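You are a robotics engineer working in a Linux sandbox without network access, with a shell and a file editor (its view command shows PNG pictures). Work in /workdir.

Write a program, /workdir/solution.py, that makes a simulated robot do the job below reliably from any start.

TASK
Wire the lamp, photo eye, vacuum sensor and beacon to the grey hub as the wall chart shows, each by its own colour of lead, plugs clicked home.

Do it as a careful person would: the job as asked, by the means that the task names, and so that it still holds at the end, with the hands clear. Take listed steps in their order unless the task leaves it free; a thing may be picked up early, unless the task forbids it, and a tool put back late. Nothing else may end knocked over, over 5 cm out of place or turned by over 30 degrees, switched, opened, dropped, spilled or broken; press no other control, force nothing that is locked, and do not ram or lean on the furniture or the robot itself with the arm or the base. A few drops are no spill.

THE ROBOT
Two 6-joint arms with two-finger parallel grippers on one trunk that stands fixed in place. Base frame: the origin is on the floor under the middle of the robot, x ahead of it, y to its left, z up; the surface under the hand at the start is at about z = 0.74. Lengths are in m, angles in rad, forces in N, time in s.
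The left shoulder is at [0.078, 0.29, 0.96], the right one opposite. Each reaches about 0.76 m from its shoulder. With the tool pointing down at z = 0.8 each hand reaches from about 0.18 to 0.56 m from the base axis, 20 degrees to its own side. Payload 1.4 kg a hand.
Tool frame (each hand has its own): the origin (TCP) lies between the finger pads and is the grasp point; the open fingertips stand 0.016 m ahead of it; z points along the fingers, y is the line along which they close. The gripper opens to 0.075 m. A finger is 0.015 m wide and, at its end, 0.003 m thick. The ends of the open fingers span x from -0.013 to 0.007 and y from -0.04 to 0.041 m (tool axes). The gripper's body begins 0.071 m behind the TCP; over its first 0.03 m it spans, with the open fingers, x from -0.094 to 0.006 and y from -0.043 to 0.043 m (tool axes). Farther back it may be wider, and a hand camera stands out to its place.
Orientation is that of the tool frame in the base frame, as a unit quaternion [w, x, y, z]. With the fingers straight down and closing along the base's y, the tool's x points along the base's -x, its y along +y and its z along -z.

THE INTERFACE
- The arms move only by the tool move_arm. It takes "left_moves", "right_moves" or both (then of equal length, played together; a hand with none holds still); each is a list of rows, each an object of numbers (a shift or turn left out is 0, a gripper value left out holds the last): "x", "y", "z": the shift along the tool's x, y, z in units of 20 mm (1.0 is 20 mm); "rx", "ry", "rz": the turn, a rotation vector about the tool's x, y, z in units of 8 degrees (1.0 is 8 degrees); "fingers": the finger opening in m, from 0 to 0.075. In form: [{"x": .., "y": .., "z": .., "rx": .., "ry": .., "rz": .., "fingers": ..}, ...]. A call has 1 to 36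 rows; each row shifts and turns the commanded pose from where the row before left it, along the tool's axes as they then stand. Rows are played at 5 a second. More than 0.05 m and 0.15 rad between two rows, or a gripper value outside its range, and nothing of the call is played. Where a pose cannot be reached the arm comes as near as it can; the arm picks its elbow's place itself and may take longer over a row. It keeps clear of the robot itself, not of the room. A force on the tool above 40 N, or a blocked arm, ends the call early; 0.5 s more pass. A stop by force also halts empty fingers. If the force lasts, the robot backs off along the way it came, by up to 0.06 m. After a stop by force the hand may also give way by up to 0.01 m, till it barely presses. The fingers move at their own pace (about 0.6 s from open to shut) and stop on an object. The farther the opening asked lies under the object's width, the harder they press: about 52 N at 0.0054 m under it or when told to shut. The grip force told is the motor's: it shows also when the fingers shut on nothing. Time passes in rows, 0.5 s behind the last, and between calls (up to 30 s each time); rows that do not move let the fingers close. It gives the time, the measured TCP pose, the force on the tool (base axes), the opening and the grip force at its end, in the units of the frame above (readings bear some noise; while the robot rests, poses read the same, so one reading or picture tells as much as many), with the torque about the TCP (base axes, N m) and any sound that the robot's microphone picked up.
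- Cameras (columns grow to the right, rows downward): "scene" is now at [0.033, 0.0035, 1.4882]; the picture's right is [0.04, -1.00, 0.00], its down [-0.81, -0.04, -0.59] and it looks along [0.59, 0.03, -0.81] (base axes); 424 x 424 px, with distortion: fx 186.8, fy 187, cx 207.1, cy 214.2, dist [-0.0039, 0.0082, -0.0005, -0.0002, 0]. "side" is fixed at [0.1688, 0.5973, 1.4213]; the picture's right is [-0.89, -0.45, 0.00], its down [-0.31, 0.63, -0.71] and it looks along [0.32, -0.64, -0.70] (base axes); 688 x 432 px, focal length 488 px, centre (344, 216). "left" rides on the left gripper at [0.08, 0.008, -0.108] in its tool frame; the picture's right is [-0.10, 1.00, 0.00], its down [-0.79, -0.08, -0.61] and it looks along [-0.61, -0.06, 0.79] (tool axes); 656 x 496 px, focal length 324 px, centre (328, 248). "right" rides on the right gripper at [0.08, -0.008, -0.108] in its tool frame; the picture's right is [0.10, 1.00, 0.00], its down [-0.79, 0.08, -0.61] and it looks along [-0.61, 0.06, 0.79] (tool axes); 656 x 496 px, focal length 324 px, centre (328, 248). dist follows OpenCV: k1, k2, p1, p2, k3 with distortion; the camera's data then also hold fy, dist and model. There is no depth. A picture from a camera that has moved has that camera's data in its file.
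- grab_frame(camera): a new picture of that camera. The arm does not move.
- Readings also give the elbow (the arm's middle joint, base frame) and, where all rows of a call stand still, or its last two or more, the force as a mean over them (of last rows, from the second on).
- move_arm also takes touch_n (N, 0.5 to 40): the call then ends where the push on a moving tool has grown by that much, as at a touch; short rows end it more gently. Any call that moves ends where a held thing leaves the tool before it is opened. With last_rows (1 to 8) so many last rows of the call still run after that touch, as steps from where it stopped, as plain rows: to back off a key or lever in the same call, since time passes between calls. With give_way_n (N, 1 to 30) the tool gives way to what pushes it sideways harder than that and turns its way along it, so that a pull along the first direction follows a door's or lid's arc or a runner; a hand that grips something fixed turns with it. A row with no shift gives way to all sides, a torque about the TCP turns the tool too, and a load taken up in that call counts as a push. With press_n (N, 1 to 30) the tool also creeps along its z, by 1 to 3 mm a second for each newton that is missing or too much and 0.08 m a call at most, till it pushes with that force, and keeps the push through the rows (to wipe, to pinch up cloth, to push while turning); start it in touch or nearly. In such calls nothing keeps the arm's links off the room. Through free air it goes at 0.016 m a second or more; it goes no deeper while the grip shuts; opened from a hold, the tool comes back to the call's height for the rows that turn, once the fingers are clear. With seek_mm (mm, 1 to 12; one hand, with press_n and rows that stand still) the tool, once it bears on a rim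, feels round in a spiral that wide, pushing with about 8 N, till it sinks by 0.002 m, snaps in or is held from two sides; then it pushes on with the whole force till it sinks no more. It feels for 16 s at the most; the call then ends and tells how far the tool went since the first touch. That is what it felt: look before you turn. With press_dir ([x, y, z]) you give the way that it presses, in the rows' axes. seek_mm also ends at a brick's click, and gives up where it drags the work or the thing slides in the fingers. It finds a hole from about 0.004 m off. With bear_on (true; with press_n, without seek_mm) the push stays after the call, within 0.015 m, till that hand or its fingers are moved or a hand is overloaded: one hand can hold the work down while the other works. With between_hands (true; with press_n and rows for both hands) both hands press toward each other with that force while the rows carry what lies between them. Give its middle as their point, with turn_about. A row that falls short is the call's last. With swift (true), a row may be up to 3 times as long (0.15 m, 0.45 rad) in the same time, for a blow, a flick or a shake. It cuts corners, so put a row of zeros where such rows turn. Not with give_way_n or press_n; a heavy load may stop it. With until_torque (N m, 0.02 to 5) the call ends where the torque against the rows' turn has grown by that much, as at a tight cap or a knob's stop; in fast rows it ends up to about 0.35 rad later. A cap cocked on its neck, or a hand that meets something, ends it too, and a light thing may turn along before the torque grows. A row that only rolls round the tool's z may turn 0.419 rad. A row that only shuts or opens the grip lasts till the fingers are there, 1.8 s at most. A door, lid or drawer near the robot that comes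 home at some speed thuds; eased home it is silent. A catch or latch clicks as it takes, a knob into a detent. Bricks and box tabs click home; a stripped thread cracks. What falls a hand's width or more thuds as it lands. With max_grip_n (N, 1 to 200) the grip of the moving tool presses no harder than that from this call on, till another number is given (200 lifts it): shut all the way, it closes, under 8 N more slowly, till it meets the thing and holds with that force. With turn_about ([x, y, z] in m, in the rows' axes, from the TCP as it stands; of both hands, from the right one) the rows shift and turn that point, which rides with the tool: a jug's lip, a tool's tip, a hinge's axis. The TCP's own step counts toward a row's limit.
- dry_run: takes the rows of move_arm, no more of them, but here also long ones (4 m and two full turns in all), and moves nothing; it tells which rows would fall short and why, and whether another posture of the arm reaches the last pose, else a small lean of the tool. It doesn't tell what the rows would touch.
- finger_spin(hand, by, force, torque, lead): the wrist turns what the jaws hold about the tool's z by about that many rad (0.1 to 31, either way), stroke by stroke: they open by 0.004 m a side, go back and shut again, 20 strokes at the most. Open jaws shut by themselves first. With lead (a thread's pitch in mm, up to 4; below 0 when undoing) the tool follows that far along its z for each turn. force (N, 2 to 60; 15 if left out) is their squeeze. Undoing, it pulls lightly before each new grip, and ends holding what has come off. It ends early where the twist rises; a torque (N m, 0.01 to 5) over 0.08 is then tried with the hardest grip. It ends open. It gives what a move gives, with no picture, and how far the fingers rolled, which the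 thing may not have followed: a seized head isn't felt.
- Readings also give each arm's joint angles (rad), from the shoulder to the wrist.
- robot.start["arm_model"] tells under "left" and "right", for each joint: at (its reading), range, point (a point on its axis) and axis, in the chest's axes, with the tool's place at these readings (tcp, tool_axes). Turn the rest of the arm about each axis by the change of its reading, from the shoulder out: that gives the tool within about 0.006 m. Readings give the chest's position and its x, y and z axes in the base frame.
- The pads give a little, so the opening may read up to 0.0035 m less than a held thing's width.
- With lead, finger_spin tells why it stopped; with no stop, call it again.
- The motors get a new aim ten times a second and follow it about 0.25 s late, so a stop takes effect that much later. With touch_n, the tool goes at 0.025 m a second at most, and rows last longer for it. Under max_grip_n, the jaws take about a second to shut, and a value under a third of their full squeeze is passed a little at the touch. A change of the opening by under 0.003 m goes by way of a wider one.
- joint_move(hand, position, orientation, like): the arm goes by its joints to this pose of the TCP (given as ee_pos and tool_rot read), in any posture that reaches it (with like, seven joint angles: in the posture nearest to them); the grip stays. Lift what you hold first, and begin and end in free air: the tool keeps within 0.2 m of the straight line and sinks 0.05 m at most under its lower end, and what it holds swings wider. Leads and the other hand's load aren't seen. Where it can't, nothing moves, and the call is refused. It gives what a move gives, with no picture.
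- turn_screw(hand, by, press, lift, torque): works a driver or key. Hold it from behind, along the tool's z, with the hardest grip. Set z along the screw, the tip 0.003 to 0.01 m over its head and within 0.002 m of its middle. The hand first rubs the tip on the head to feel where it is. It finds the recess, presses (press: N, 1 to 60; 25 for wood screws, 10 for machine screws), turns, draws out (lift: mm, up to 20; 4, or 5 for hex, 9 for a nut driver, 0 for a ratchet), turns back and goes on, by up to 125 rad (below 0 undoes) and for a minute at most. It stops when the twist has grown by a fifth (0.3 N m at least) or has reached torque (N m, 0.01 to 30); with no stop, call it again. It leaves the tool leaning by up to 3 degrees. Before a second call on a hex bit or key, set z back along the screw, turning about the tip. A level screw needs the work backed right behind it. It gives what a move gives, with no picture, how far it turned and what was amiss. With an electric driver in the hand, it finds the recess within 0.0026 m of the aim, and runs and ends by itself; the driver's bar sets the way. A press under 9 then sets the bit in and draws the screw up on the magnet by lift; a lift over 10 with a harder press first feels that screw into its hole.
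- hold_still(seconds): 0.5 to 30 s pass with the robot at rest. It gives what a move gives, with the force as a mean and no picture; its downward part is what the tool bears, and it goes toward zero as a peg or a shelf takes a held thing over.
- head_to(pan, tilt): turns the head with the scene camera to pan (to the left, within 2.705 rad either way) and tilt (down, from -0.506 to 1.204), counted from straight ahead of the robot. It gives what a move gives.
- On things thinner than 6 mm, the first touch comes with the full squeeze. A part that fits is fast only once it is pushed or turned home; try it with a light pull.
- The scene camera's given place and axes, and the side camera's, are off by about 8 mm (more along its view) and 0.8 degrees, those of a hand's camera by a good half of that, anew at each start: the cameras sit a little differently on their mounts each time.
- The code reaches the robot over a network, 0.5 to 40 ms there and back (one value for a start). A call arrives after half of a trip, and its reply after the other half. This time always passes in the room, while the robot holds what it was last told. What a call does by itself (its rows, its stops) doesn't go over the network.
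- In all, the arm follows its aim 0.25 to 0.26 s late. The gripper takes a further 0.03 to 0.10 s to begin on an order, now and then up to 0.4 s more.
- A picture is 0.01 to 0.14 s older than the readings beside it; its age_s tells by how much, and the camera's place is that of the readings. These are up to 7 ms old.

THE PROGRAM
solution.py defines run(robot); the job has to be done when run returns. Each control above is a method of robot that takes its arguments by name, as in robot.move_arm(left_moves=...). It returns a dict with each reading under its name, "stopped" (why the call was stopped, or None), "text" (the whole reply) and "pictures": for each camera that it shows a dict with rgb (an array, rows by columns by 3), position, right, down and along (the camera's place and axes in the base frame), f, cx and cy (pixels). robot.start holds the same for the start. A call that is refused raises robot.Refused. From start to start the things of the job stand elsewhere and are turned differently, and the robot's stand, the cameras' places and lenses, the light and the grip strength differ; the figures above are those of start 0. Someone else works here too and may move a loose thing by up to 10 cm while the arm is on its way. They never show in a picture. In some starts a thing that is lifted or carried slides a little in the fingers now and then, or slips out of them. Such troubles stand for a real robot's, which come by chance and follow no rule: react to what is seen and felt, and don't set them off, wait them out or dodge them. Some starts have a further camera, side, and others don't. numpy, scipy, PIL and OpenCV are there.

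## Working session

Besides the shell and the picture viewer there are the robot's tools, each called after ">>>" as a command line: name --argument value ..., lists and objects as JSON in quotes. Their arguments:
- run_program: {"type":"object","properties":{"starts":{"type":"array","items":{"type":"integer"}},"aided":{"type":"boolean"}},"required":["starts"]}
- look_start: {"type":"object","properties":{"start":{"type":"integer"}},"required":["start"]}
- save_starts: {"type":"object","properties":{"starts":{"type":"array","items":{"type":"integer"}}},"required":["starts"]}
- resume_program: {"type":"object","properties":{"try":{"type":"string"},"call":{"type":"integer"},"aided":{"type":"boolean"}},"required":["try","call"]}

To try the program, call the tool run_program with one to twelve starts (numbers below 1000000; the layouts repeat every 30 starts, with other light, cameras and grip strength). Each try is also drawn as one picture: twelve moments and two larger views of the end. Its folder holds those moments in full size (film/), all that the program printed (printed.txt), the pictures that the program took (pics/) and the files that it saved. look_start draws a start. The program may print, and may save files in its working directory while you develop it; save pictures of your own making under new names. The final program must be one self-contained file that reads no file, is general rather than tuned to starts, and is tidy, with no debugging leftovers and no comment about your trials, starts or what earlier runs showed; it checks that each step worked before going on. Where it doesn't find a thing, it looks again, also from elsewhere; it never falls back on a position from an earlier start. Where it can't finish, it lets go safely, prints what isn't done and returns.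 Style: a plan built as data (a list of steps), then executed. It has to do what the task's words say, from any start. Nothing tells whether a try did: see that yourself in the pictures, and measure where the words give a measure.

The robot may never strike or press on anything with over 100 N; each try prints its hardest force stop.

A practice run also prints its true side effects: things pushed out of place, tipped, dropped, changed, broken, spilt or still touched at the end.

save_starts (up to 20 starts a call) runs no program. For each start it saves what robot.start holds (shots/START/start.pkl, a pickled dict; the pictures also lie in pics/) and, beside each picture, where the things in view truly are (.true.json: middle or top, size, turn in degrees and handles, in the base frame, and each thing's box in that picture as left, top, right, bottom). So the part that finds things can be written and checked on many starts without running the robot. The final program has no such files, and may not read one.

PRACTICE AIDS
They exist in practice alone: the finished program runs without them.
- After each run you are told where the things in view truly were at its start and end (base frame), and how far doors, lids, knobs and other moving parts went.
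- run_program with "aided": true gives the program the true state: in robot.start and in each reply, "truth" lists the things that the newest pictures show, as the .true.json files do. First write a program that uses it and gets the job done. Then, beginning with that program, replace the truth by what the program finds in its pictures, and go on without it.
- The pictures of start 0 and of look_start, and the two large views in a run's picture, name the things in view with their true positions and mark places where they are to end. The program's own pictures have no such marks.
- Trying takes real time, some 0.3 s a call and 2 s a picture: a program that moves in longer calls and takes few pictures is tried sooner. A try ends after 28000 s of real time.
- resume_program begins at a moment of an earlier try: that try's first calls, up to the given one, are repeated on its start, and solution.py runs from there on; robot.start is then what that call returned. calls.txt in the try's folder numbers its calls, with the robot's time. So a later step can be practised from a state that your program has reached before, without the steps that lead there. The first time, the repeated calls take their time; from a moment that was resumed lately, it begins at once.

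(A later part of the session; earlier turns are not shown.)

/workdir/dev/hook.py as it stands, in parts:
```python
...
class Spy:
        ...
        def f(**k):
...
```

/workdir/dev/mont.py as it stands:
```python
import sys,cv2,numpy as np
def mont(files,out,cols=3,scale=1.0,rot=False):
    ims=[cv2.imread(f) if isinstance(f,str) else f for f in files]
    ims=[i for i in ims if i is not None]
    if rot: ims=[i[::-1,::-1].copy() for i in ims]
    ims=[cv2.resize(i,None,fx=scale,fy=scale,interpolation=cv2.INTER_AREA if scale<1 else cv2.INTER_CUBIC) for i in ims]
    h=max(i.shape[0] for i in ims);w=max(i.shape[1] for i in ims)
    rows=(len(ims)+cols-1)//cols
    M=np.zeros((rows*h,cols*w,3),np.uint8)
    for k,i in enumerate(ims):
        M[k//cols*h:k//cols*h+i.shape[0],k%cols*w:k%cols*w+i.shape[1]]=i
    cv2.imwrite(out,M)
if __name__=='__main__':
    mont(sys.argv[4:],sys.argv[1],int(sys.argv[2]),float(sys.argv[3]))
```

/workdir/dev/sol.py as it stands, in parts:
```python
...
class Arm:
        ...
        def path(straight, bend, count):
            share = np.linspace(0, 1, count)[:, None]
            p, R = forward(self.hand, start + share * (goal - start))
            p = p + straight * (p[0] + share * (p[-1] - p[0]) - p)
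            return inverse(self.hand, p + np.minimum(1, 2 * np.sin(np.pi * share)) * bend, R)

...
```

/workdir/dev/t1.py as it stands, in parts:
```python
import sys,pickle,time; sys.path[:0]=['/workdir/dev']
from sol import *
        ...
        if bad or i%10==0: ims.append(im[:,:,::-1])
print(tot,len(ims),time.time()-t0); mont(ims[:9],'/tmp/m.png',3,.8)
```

```bash
cd /workdir; tail -n +100 runs/011_start0/log.txt | grep -v -e 'exert 0.0' -e 'exert 5.5' -e 'exert -14' -e search -e let_go | cut -c1-5,18-150 | sed 's/   */ /g' | head -150; tail -5 runs/011_start0/log.txt | cut -c1-200
```

```text
 244 lying yellow [ 0.423 -0.016 0.744] yaw 104 err [-5. 4. -3.] tilt 89/90
 251 grip right w 12.8 F [-0.7 -0.9 0.7] at [0.419 0.001 0.755] z [ 0. -0. -1.]
 253 fit share 1.00 moved [-0.2 0.6 -0.3] err [-4. 3. -1.] tilt 85/90
 253 held right a -86.0 s 18.3 off -0.2 w 12.8
 253 > pass_over right [0.362 1.169 0.955 1.231 0.498 0.315] -0.002 0.262 [ 0.375 -0.9 0.224]
 255 fit share 0.97 moved [-0.1 0. -0.2] err [-3. 3. -2.] tilt 62/65
 255 held right a -85.1 s 18.3 off -0.6 w 12.8
 258 fit share 0.90 moved [ 0.6 1.7 -0.6] err [-2. 4. -2.] tilt 62/65
 265 grip left w 13.1 F [-0.3 1. 0.2] at [0.384 0.002 0.869] z [ 0.73 0.09 -0.67]
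 268 > seat left eye .
 271 fit share 0.95 moved [ 0.7 -0.5 -0.8] err [-4. 3. 0.] tilt 3/1
 271 held left a 17.8 s -0.6 off -0.2 w 13.1
 273 fit share 1.00 moved [ 0.9 -0.7 -0.9] err [-4. 2. -0.] tilt 4/1
 273 held left a 20.7 s -1.5 off 1.1 w 13.1
 278 exert -11.0 F [-1.9 0.5 11.6] pin [2.4 0.1 6.2] tilt 0.6
 279 exert -20.0 F [-2.3 0.7 20.9] pin [1.3 0.5 5. ] tilt 0.3
 285 fit share 0.90 moved [-1. 0.6 1.4] err [-3. -1. -2.] tilt 0/6
 285 held left a 21.3 s -3.0 off 2.9 w 13.1
 293 exert -11.0 F [-0.2 -0.4 9.4] pin [-0.6 0.2 0. ] tilt 0.3
 294 TEXT ['heard: snap']
 294 exert -20.0 F [ 0.7 -0.6 15.6] pin [-1.9 0.7 -4.6] tilt 0.1
 302 > pick yellow {'X1': 1.2}
 305 lying yellow [0.468 0.097 0.742] yaw -16 err [-6. 6. -5.] tilt 90/90
 309 lying yellow [0.468 0.093 0.743] yaw -16 err [-6. 2. -4.] tilt 90/90
 316 grip left w 13.1 F [-2.2 1.4 1.4] at [0.485 0.088 0.752] z [ 0. -0. -1.]
 318 fit share 0.97 moved [ 0.1 -0.1 -0.4] err [-4. 2. -4.] tilt 86/90
 318 held left a -86.0 s 17.4 off -0.3 w 12.8
 318 > pass_over left [0.097 0.929 1.393 0.853 0.383 0.891] -0.002 0.262 [-0.259 0.966 0. ]
 320 fit share 1.00 moved [-0.1 0. 0.1] err [-2. 2. -4.] tilt 41/43
 320 held left a -85.9 s 17.5 off -0.3 w 12.8
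 323 fit share 0.87 moved [ 0.9 -2. 2.4] err [-2. 1. -2.] tilt 41/43
 327 grip right w 12.8 F [-2.1 -2. 0.7] at [0.441 0.076 0.912] z [ 0.79 0.23 -0.56]
 330 TEXT ['heard: pop']
yelloleft hand is held back
 331 > seat right X1 .
yelloleft hand is held back
 333 > seat right X1 .
yelloleft hand is held back
 335 > seat right X1 .
yelloleft hand is held back
 337 > seat right X1 .
yelloleft hand is held back
 339 > seat right X1 .
yelloleft hand is held back
 341 > seat right X1 .
yelloleft hand is held back
 343 > seat right X1 .
yelloleft hand is held back
 345 > seat right X1 .
yelloleft hand is held back
 347 > seat right X1 .
yelloleft hand is held back
 349 > seat right X1 .
yelloleft hand is held back
 351 > seat right X1 .
yelloleft hand is held back
 353 > seat right X1 .
yelloleft hand is held back
 355 > seat right X1 .
yelloleft hand is held back
 357 > seat right X1 .
yelloleft hand is held back
 359 > seat right X1 .
yelloleft hand is held back
 361 > seat right X1 .
yelloleft hand is held back
 363 > seat right X1 .
yelloleft hand is held back
 365 > seat right X1 .
yelloleft hand is held back
 367 > seat right X1 .
yelloleft hand is held back
not dlow lead is not connected
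 369 > connect blue X4 vacuum
 369 > seat right vacuum .
blue ft hand is held back
 371 > seat right vacuum .
blue ft hand is held back
 373 > seat right vacuum .
blue ft hand is held back
 375 > seat right vacuum .
blue ft hand is held back
 377 > seat right vacuum .
blue ft hand is held back
 379 > seat right vacuum .
blue ft hand is held back
 381 > seat right vacuum .
 385 fit share 1.00 moved [ 0.4 0.4 -0.4] err [-3. 3. -1.] tilt 1/2
 385 held right a 14.6 s -3.7 off -0.3 w 12.8
 387 fit share 1.00 moved [-0.1 0.1 -0.1] err [-3. 3. -1.] tilt 0/2
 387 held right a 15.0 s -3.8 off -0.3 w 12.8
 393 exert -11.0 F [ 0.1 -0.1 9.3] pin [-1.4 0.5 2.1] tilt 0.2
 394 TEXT ['heard: snap']
 394 exert -20.0 F [ 0.7 -0.5 17.8] pin [-2.6 1.1 -2.8] tilt 0.6
 402 > pick blue {'X4': 1.2}
 404 lying blue [ 0.476 -0.009 0.746] yaw 114 err [-4. 3. -1.] tilt 90/90
 404 lying blue [0.514 0.008 0.745] yaw 114 err [-5. 4. -2.] tilt 90/90
 407 lying blue [0.515 0.006 0.744] yaw 113 err [-4. 2. -3.] tilt 90/90
 407 lying blue [ 0.477 -0.011 0.745] yaw 114 err [-4. 2. -2.] tilt 89/90
 413 grip right w 13.1 F [-1.5 -1. 0.9] at [0.468 0.005 0.756] z [ 0.13 0.06 -0.99]
 415 fit share 1.00 moved [ 0.5 -0.8 0.4] err [-4. 3. -2.] tilt 90/90
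 415 held right a -90.1 s 16.9 off -1.1 w 13.1
 415 > pass_over right [0.28 0.925 1.266 1.104 0.597 1.783] -0.003 0.000 [-0.966 0.259 0. ]
 417 fit share 1.00 moved [-0.1 -0. 0.1] err [-2. 2. -2.] tilt 40/41
 417 held right a -90.0 s 16.9 off -1.1 w 13.1
 420 fit share 0.97 moved [ 1. -0.1 0.8] err [-2. 3. -1.] tilt 41/41
 423 grip left w 13.1 F [-0.1 1.1 1.4] at [0.452 0.005 0.899] z [-0.14 -0.64 -0.76]
 426 > seat left X4 .
 429 fit share 0.94 moved [-0.5 0. 0.3] err [-3. 2. 1.] tilt 1/1
 429 held left a -0.2 s -3.2 off 1.9 w 13.1
 431 fit share 0.89 moved [-0.1 0.1 0.1] err [-4. 2. 1.] tilt 0/1
 431 held left a -0.3 s -3.1 off 1.8 w 13.1
 438 exert -11.0 F [-0.3 0.6 8.4] pin [0.7 1.3 2.6] tilt 0.3
 439 TEXT ['heard: snap']
 439 exert -20.0 F [ 0.7 -0.7 18. ] pin [ 0.3 2. -3.8] tilt 0.6
 447 > connect green X3 beacon
 447 > pick green {'beacon': 0, 'X3': 1.2}
 449 lying green [0.523 0.089 0.745] yaw -115 err [-4. 5. -2.] tilt 90/90
 449 lying green [0.51 0.1 0.746] yaw -110 err [-5. 5. -1.] tilt 89/90
greenreen plug is no longer where it was
 452 > pick green {'beacon': 0, 'X3': 1.2}
 454 lying green [0.523 0.089 0.746] yaw -116 err [-5. 5. -1.] tilt 91/90
 454 lying green [0.509 0.1 0.747] yaw -110 err [-6. 5. -0.] tilt 91/90
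greenreen plug is no longer where it was
 457 > pick green {'beacon': 0, 'X3': 1.2}
 459 lying green [0.51 0.1 0.746] yaw -110 err [-5. 5. -1.] tilt 90/90
 459 lying green [0.523 0.089 0.746] yaw -115 err [-4. 5. -1.] tilt 91/90
greenreen plug is no longer where it was
 462 > pick green {'beacon': 0, 'X3': 1.2}
 464 lying green [0.509 0.099 0.747] yaw -111 err [-6. 4. 0.] tilt 91/90
 464 lying green [0.522 0.088 0.746] yaw -115 err [-5. 5. -1.] tilt 90/90
greenreen plug is no longer where it was
 467 > pick green {'beacon': 0, 'X3': 1.2}
 469 lying green [0.509 0.099 0.747] yaw -110 err [-6. 4. -0.] tilt 91/90
 469 lying green [0.522 0.088 0.746] yaw -116 err [-5. 4. -1.] tilt 91/90
greenreen plug is no longer where it was
 472 > pick green {'beacon': 0, 'X3': 1.2}
 474 lying green [0.522 0.088 0.746] yaw -115 err [-5. 5. -1.] tilt 91/90
 474 lying green [0.509 0.099 0.747] yaw -110 err [-6. 4. -0.] tilt 90/90
 477 lying green [0.521 0.084 0.746] yaw -116 err [-7. 1. -1.] tilt 90/90
 480 grip left w 0.0 F [-1.1 -0.1 2.7] at [0.508 0.062 0.753] z [ 0.29 0.27 -0.92]
greeningers did not close on the green plug alone
 483 > pick green {'beacon': 0, 'X3': 1.2}
 485 lying green [0.473 0.102 0.748] yaw -96 err [-5. 4. 1.] tilt 90/90
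 485 lying green [0.431 0.118 0.748] yaw -127 err [-5. 4. 1.] tilt 90/90
 488 lying green [0.472 0.099 0.746] yaw -97 err [-6. 1. -1.] tilt 90/90
 488 lying green [0.43 0.115 0.746] yaw -128 err [-6. 2. -1.] tilt 90/90
 491 grip left w 12.8 F [-2.1 0.6 3.3] at [0.411 0.097 0.754] z [ 0.22 0.29 -0.93]
 493 fit share 0.38 moved [-0. -1.2 -0.1] err [-5. 2. -1.] tilt 91/90
 493 held left a 112.0 s 17.5 off 0.0 w 12.8
 702  1014  1655  cal [-0.7 -0.3  0.   0.4 -1.8 -3.2] [0.07 0.08 0.61 0.95 0.07] [-0.3  0.2  0.4] [ 0.23 -0.29  0.02] hub [0.3207 0.0217 0.7719] [5, 5, 4, 3, 6, 4, 3, 4, 5, 5, 5, 6, 4, 5, 4, 3, 4, 5, 
 702  1014  1655  cal [-0.3 -0.8  0.3  0.4 -1.5  0.9] [0.09 0.07 0.63 0.93 0.26] [-0.6 -0.1 -0.3] [-0.25 -0.25  0.01] hub [0.3207 0.0217 0.7719] [5, 5, 4, 3, 6, 4, 3, 4, 5, 5, 5, 6, 4, 5, 4, 3, 4, 5, 
 702  1014  1655  [[  -0.3   -0.2   -0.1   -0.     0.     0.1    0.3    0.4]
 [ 299.2  184.5   74.8   24.9  -24.9  -74.8 -189.3 -306.8]
 [   7.4    7.6   -0.1   -0.1    0.1    0.1    4.2   -1.6]]
```

View /workdir/runs/011_start0/film.png

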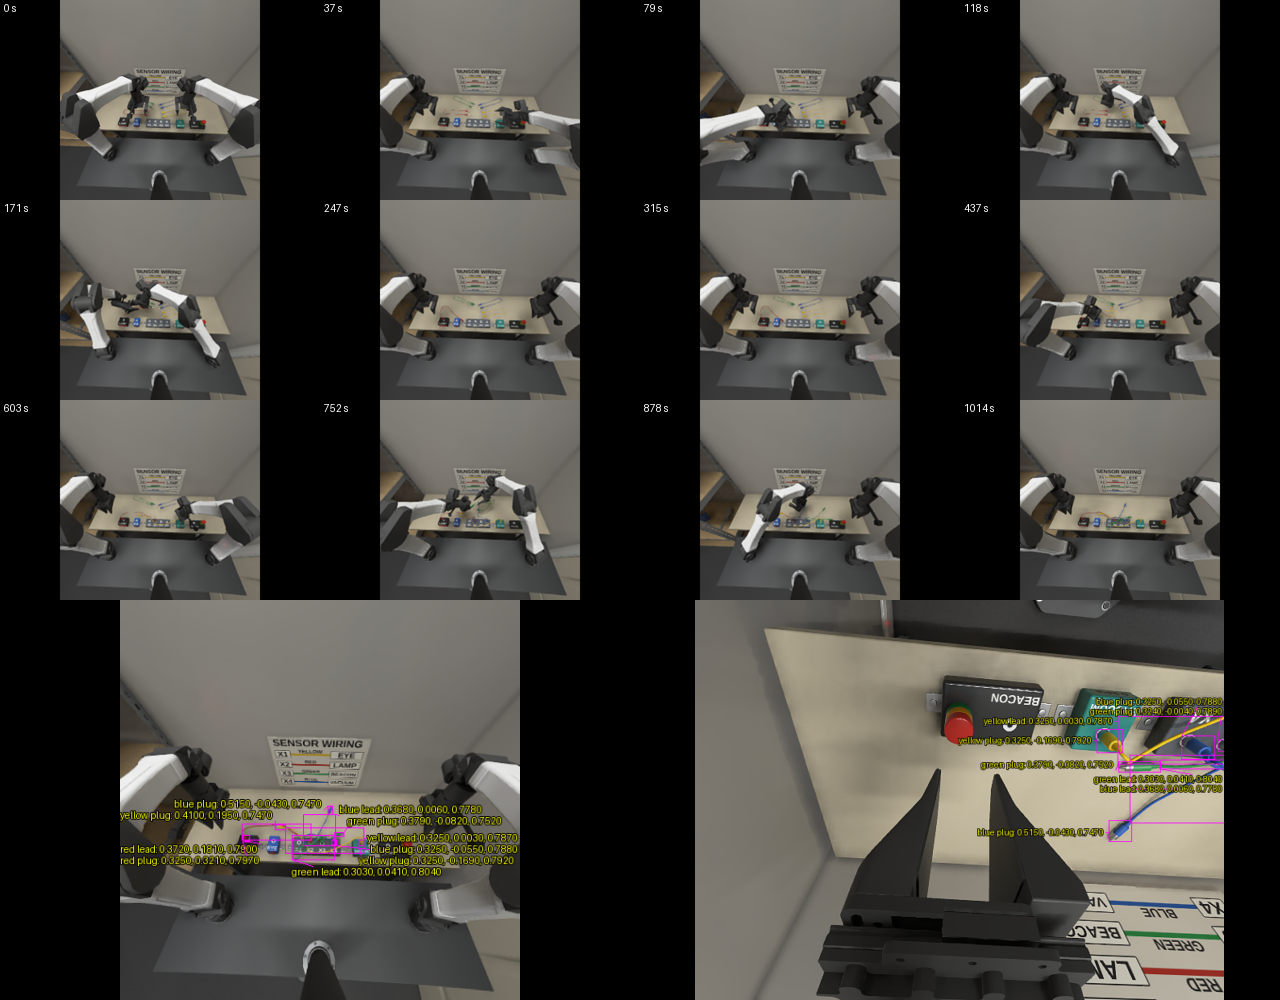

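```bash
cd /workdir; cat > dev/show.py <<'E'
import sys,glob,cv2,os
sys.path.insert(0,'/workdir/dev')
from mont import mont
# show.py RUN cols scale call...   (dNN = debug crop, fNN = film frame)
d=glob.glob(f'/workdir/runs/{sys.argv[1]}')[0]; ims=[]
P=sorted((int(os.path.basename(f).split('_')[0]),f) for f in glob.glob(d+'/pics/*.png'))
for a in sys.argv[4:]:
    if a[0]=='d': f=glob.glob(d+'/d%04d*'%int(a[1:]))[0]; t=''
    elif a[0]=='f': f=sorted(glob.glob(d+'/film/*'))[int(a[1:])]; t=os.path.basename(f)
    else: n,f=next((n,f) for n,f in P if n>=int(a)+3); t='%d %s'%(n-3,f.split('_')[-1][:-4])
    im=cv2.imread(f); cv2.putText(im,t,(5,22),0,.7,(255,0,255),2); ims.append(im)
mont(ims,'/tmp/m.png',int(sys.argv[2]),float(sys.argv[3]))
E
ls runs/011_start0/film runs/011_start0/pics | head -30 | tr '\n' ' '; ls runs/011_start0/pics | wc -l; du -sh runs/011_start0; df -h . | tail -1; python dev/show.py 011_start0 3 0.8 69 133 153 156 172 305 320 323 452; awk '$1>=493' runs/011_start0/log.txt | grep -v -e exert -e search -e let_go -e fit -e held -e '^yellow' -e '^blue' -e '^red'| cut -c1-130 | sed 's/   */ /g' | tail -62
```

```text
runs/011_start0/film: 00_0s.png 01_37s.png 02_79s.png 03_118s.png 04_171s.png 05_247s.png 06_315s.png 07_437s.png 08_603s.png 09_752s.png 10_878s.png 11_1014s.png  runs/011_start0/pics: 000_left.json 000_left.png 000_right.json 000_right.png 000_scene.json 000_scene.png 000_side.json 000_side.png 004_left.json 004_left.png 008_right.json 008_right.png 012_left.json 012_left.png 016_right.json 268
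71M	runs/011_start0
/dev/vda        252G  2.2G   79G   3% /
not done: the yellow lead is not connected
green lead: the green plug is no longer where it was
green lead: the green plug is no longer where it was
green lead: the green plug is no longer where it was
green lead: the green plug is no longer where it was
green lead: the green plug is no longer where it was
green lead: the fingers did not close on the green plug alone
 493 744 1138 > pass_over left [ 0.389 0.014 2.373 -0.038 1.068 -0.444] -0.002 0.262 [0.772 0.595 0.224]
 506 760 1177 grip right w 32.0 F [-2.1 -1. -0. ] at [0.396 0.066 0.911] z [-0.29 0.68 -0.67]
green lead: the right fingers did not close on the plug alone
 508 763 1183 > pass_over left [ 0.392 0.029 2.376 -0.061 1.068 -0.44 ] -0.003 0.262 [0.772 0.595 0.224]
 519 772 1201 grip right w 32.0 F [ 1.1 0.2 -0.1] at [0.398 0.064 0.909] z [-0.28 0.67 -0.69]
green lead: the right fingers did not close on the plug alone
 521 775 1207 > pass_over left [ 0.392 0.029 2.376 -0.061 1.068 -0.44 ] -0.003 0.262 [0.772 0.595 0.224]
 533 785 1226 grip right w 31.7 F [-1.8 -1. -0.4] at [0.398 0.065 0.911] z [-0.25 0.64 -0.72]
green lead: the right fingers did not close on the plug alone
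 535 788 1231 > pass_over left [ 0.409 0.038 2.314 0.052 1.108 -0.456] -0.002 0.262 [0.772 0.595 0.224]
 549 799 1255 grip right w 31.7 F [-0.2 -0.3 0.3] at [0.398 0.068 0.912] z [-0.27 0.67 -0.69]
green lead: the right fingers did not close on the plug alone
 551 802 1263 > pass_over left [ 0.403 0.031 2.32 0.054 1.104 -0.461] -0.002 0.262 [0.772 0.595 0.224]
 562 811 1284 grip right w 31.7 F [2.6 0.8 0. ] at [0.396 0.067 0.908] z [-0.27 0.67 -0.69]
green lead: the right fingers did not close on the plug alone
 564 814 1292 > pass_over left [ 0.397 0.024 2.33 0.051 1.098 -0.465] -0.002 0.262 [0.772 0.595 0.224]
 577 825 1320 grip right w 31.7 F [0.9 0.3 0.3] at [0.397 0.068 0.912] z [-0.27 0.68 -0.68]
green lead: the right fingers did not close on the plug alone
 579 828 1328 > pass_over left [ 0.391 0.017 2.339 0.048 1.093 -0.468] -0.002 0.262 [0.772 0.595 0.224]
 590 837 1347 grip right w 13.1 F [1.3 0.6 0.4] at [0.397 0.068 0.913] z [-0.24 0.65 -0.72]
 593 842 1357 > seat right beacon .
 614 871 1428 > pick green {'X3': 1.2}
 628 904 1458 lying green [ 0.464 -0.222 0.746] yaw -40 err [-6. 5. -1.] tilt 91/90
 628 904 1458 lying green [ 0.361 -0.266 0.748] yaw -89 err [-4. 4. 1.] tilt 91/90
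 631 910 1463 lying green [ 0.465 -0.223 0.745] yaw -40 err [-5. 3. -2.] tilt 90/90
 631 910 1463 lying green [ 0.362 -0.266 0.748] yaw -90 err [-3. 4. 1.] tilt 90/90
 634 914 1466 grip right w 12.8 F [-1.3 -0.2 2.9] at [ 0.477 -0.235 0.754] z [-0. 0. -1.]
 636 916 1470 > pass_over right [-0.029 0.604 1.45 1.042 0.857 0.92 ] -0.002 0.262 [0.707 0.707 0. ]
 646 928 1496 grip left w 12.8 F [-1.2 1.7 0.3] at [ 0.442 -0.148 0.935] z [ 0.67 -0.68 -0.31]
 649 933 1508 > seat left X3 .
 693 996 1621 TEXT ['heard: snap']
 702 1014 1655 END {'lamp': 'red', 'X2': 'red', 'eye': 'yellow', 'vacuum': 'yellow', 'X4': 'blue', 'beacon': 'green', 'X3': 'gr
 702 1014 1655 cal [-0.7 -0.3 0. 0.4 -1.8 -3.2] [0.07 0.08 0.61 0.95 0.07] [-0.3 0.2 0.4] [ 0.23 -0.29 0.02] hub [0.3207 
 702 1014 1655 cal [-0.3 -0.8 0.3 0.4 -1.5 0.9] [0.09 0.07 0.63 0.93 0.26] [-0.6 -0.1 -0.3] [-0.25 -0.25 0.01] hub [0.3207 
 702 1014 1655 [[ -0.3 -0.2 -0.1 -0. 0. 0.1 0.3 0.4]
 [ 299.2 184.5 74.8 24.9 -24.9 -74.8 -189.3 -306.8]
 [ 7.4 7.6 -0.1 -0.1 0.1 0.1 4.2 -1.6]]
```

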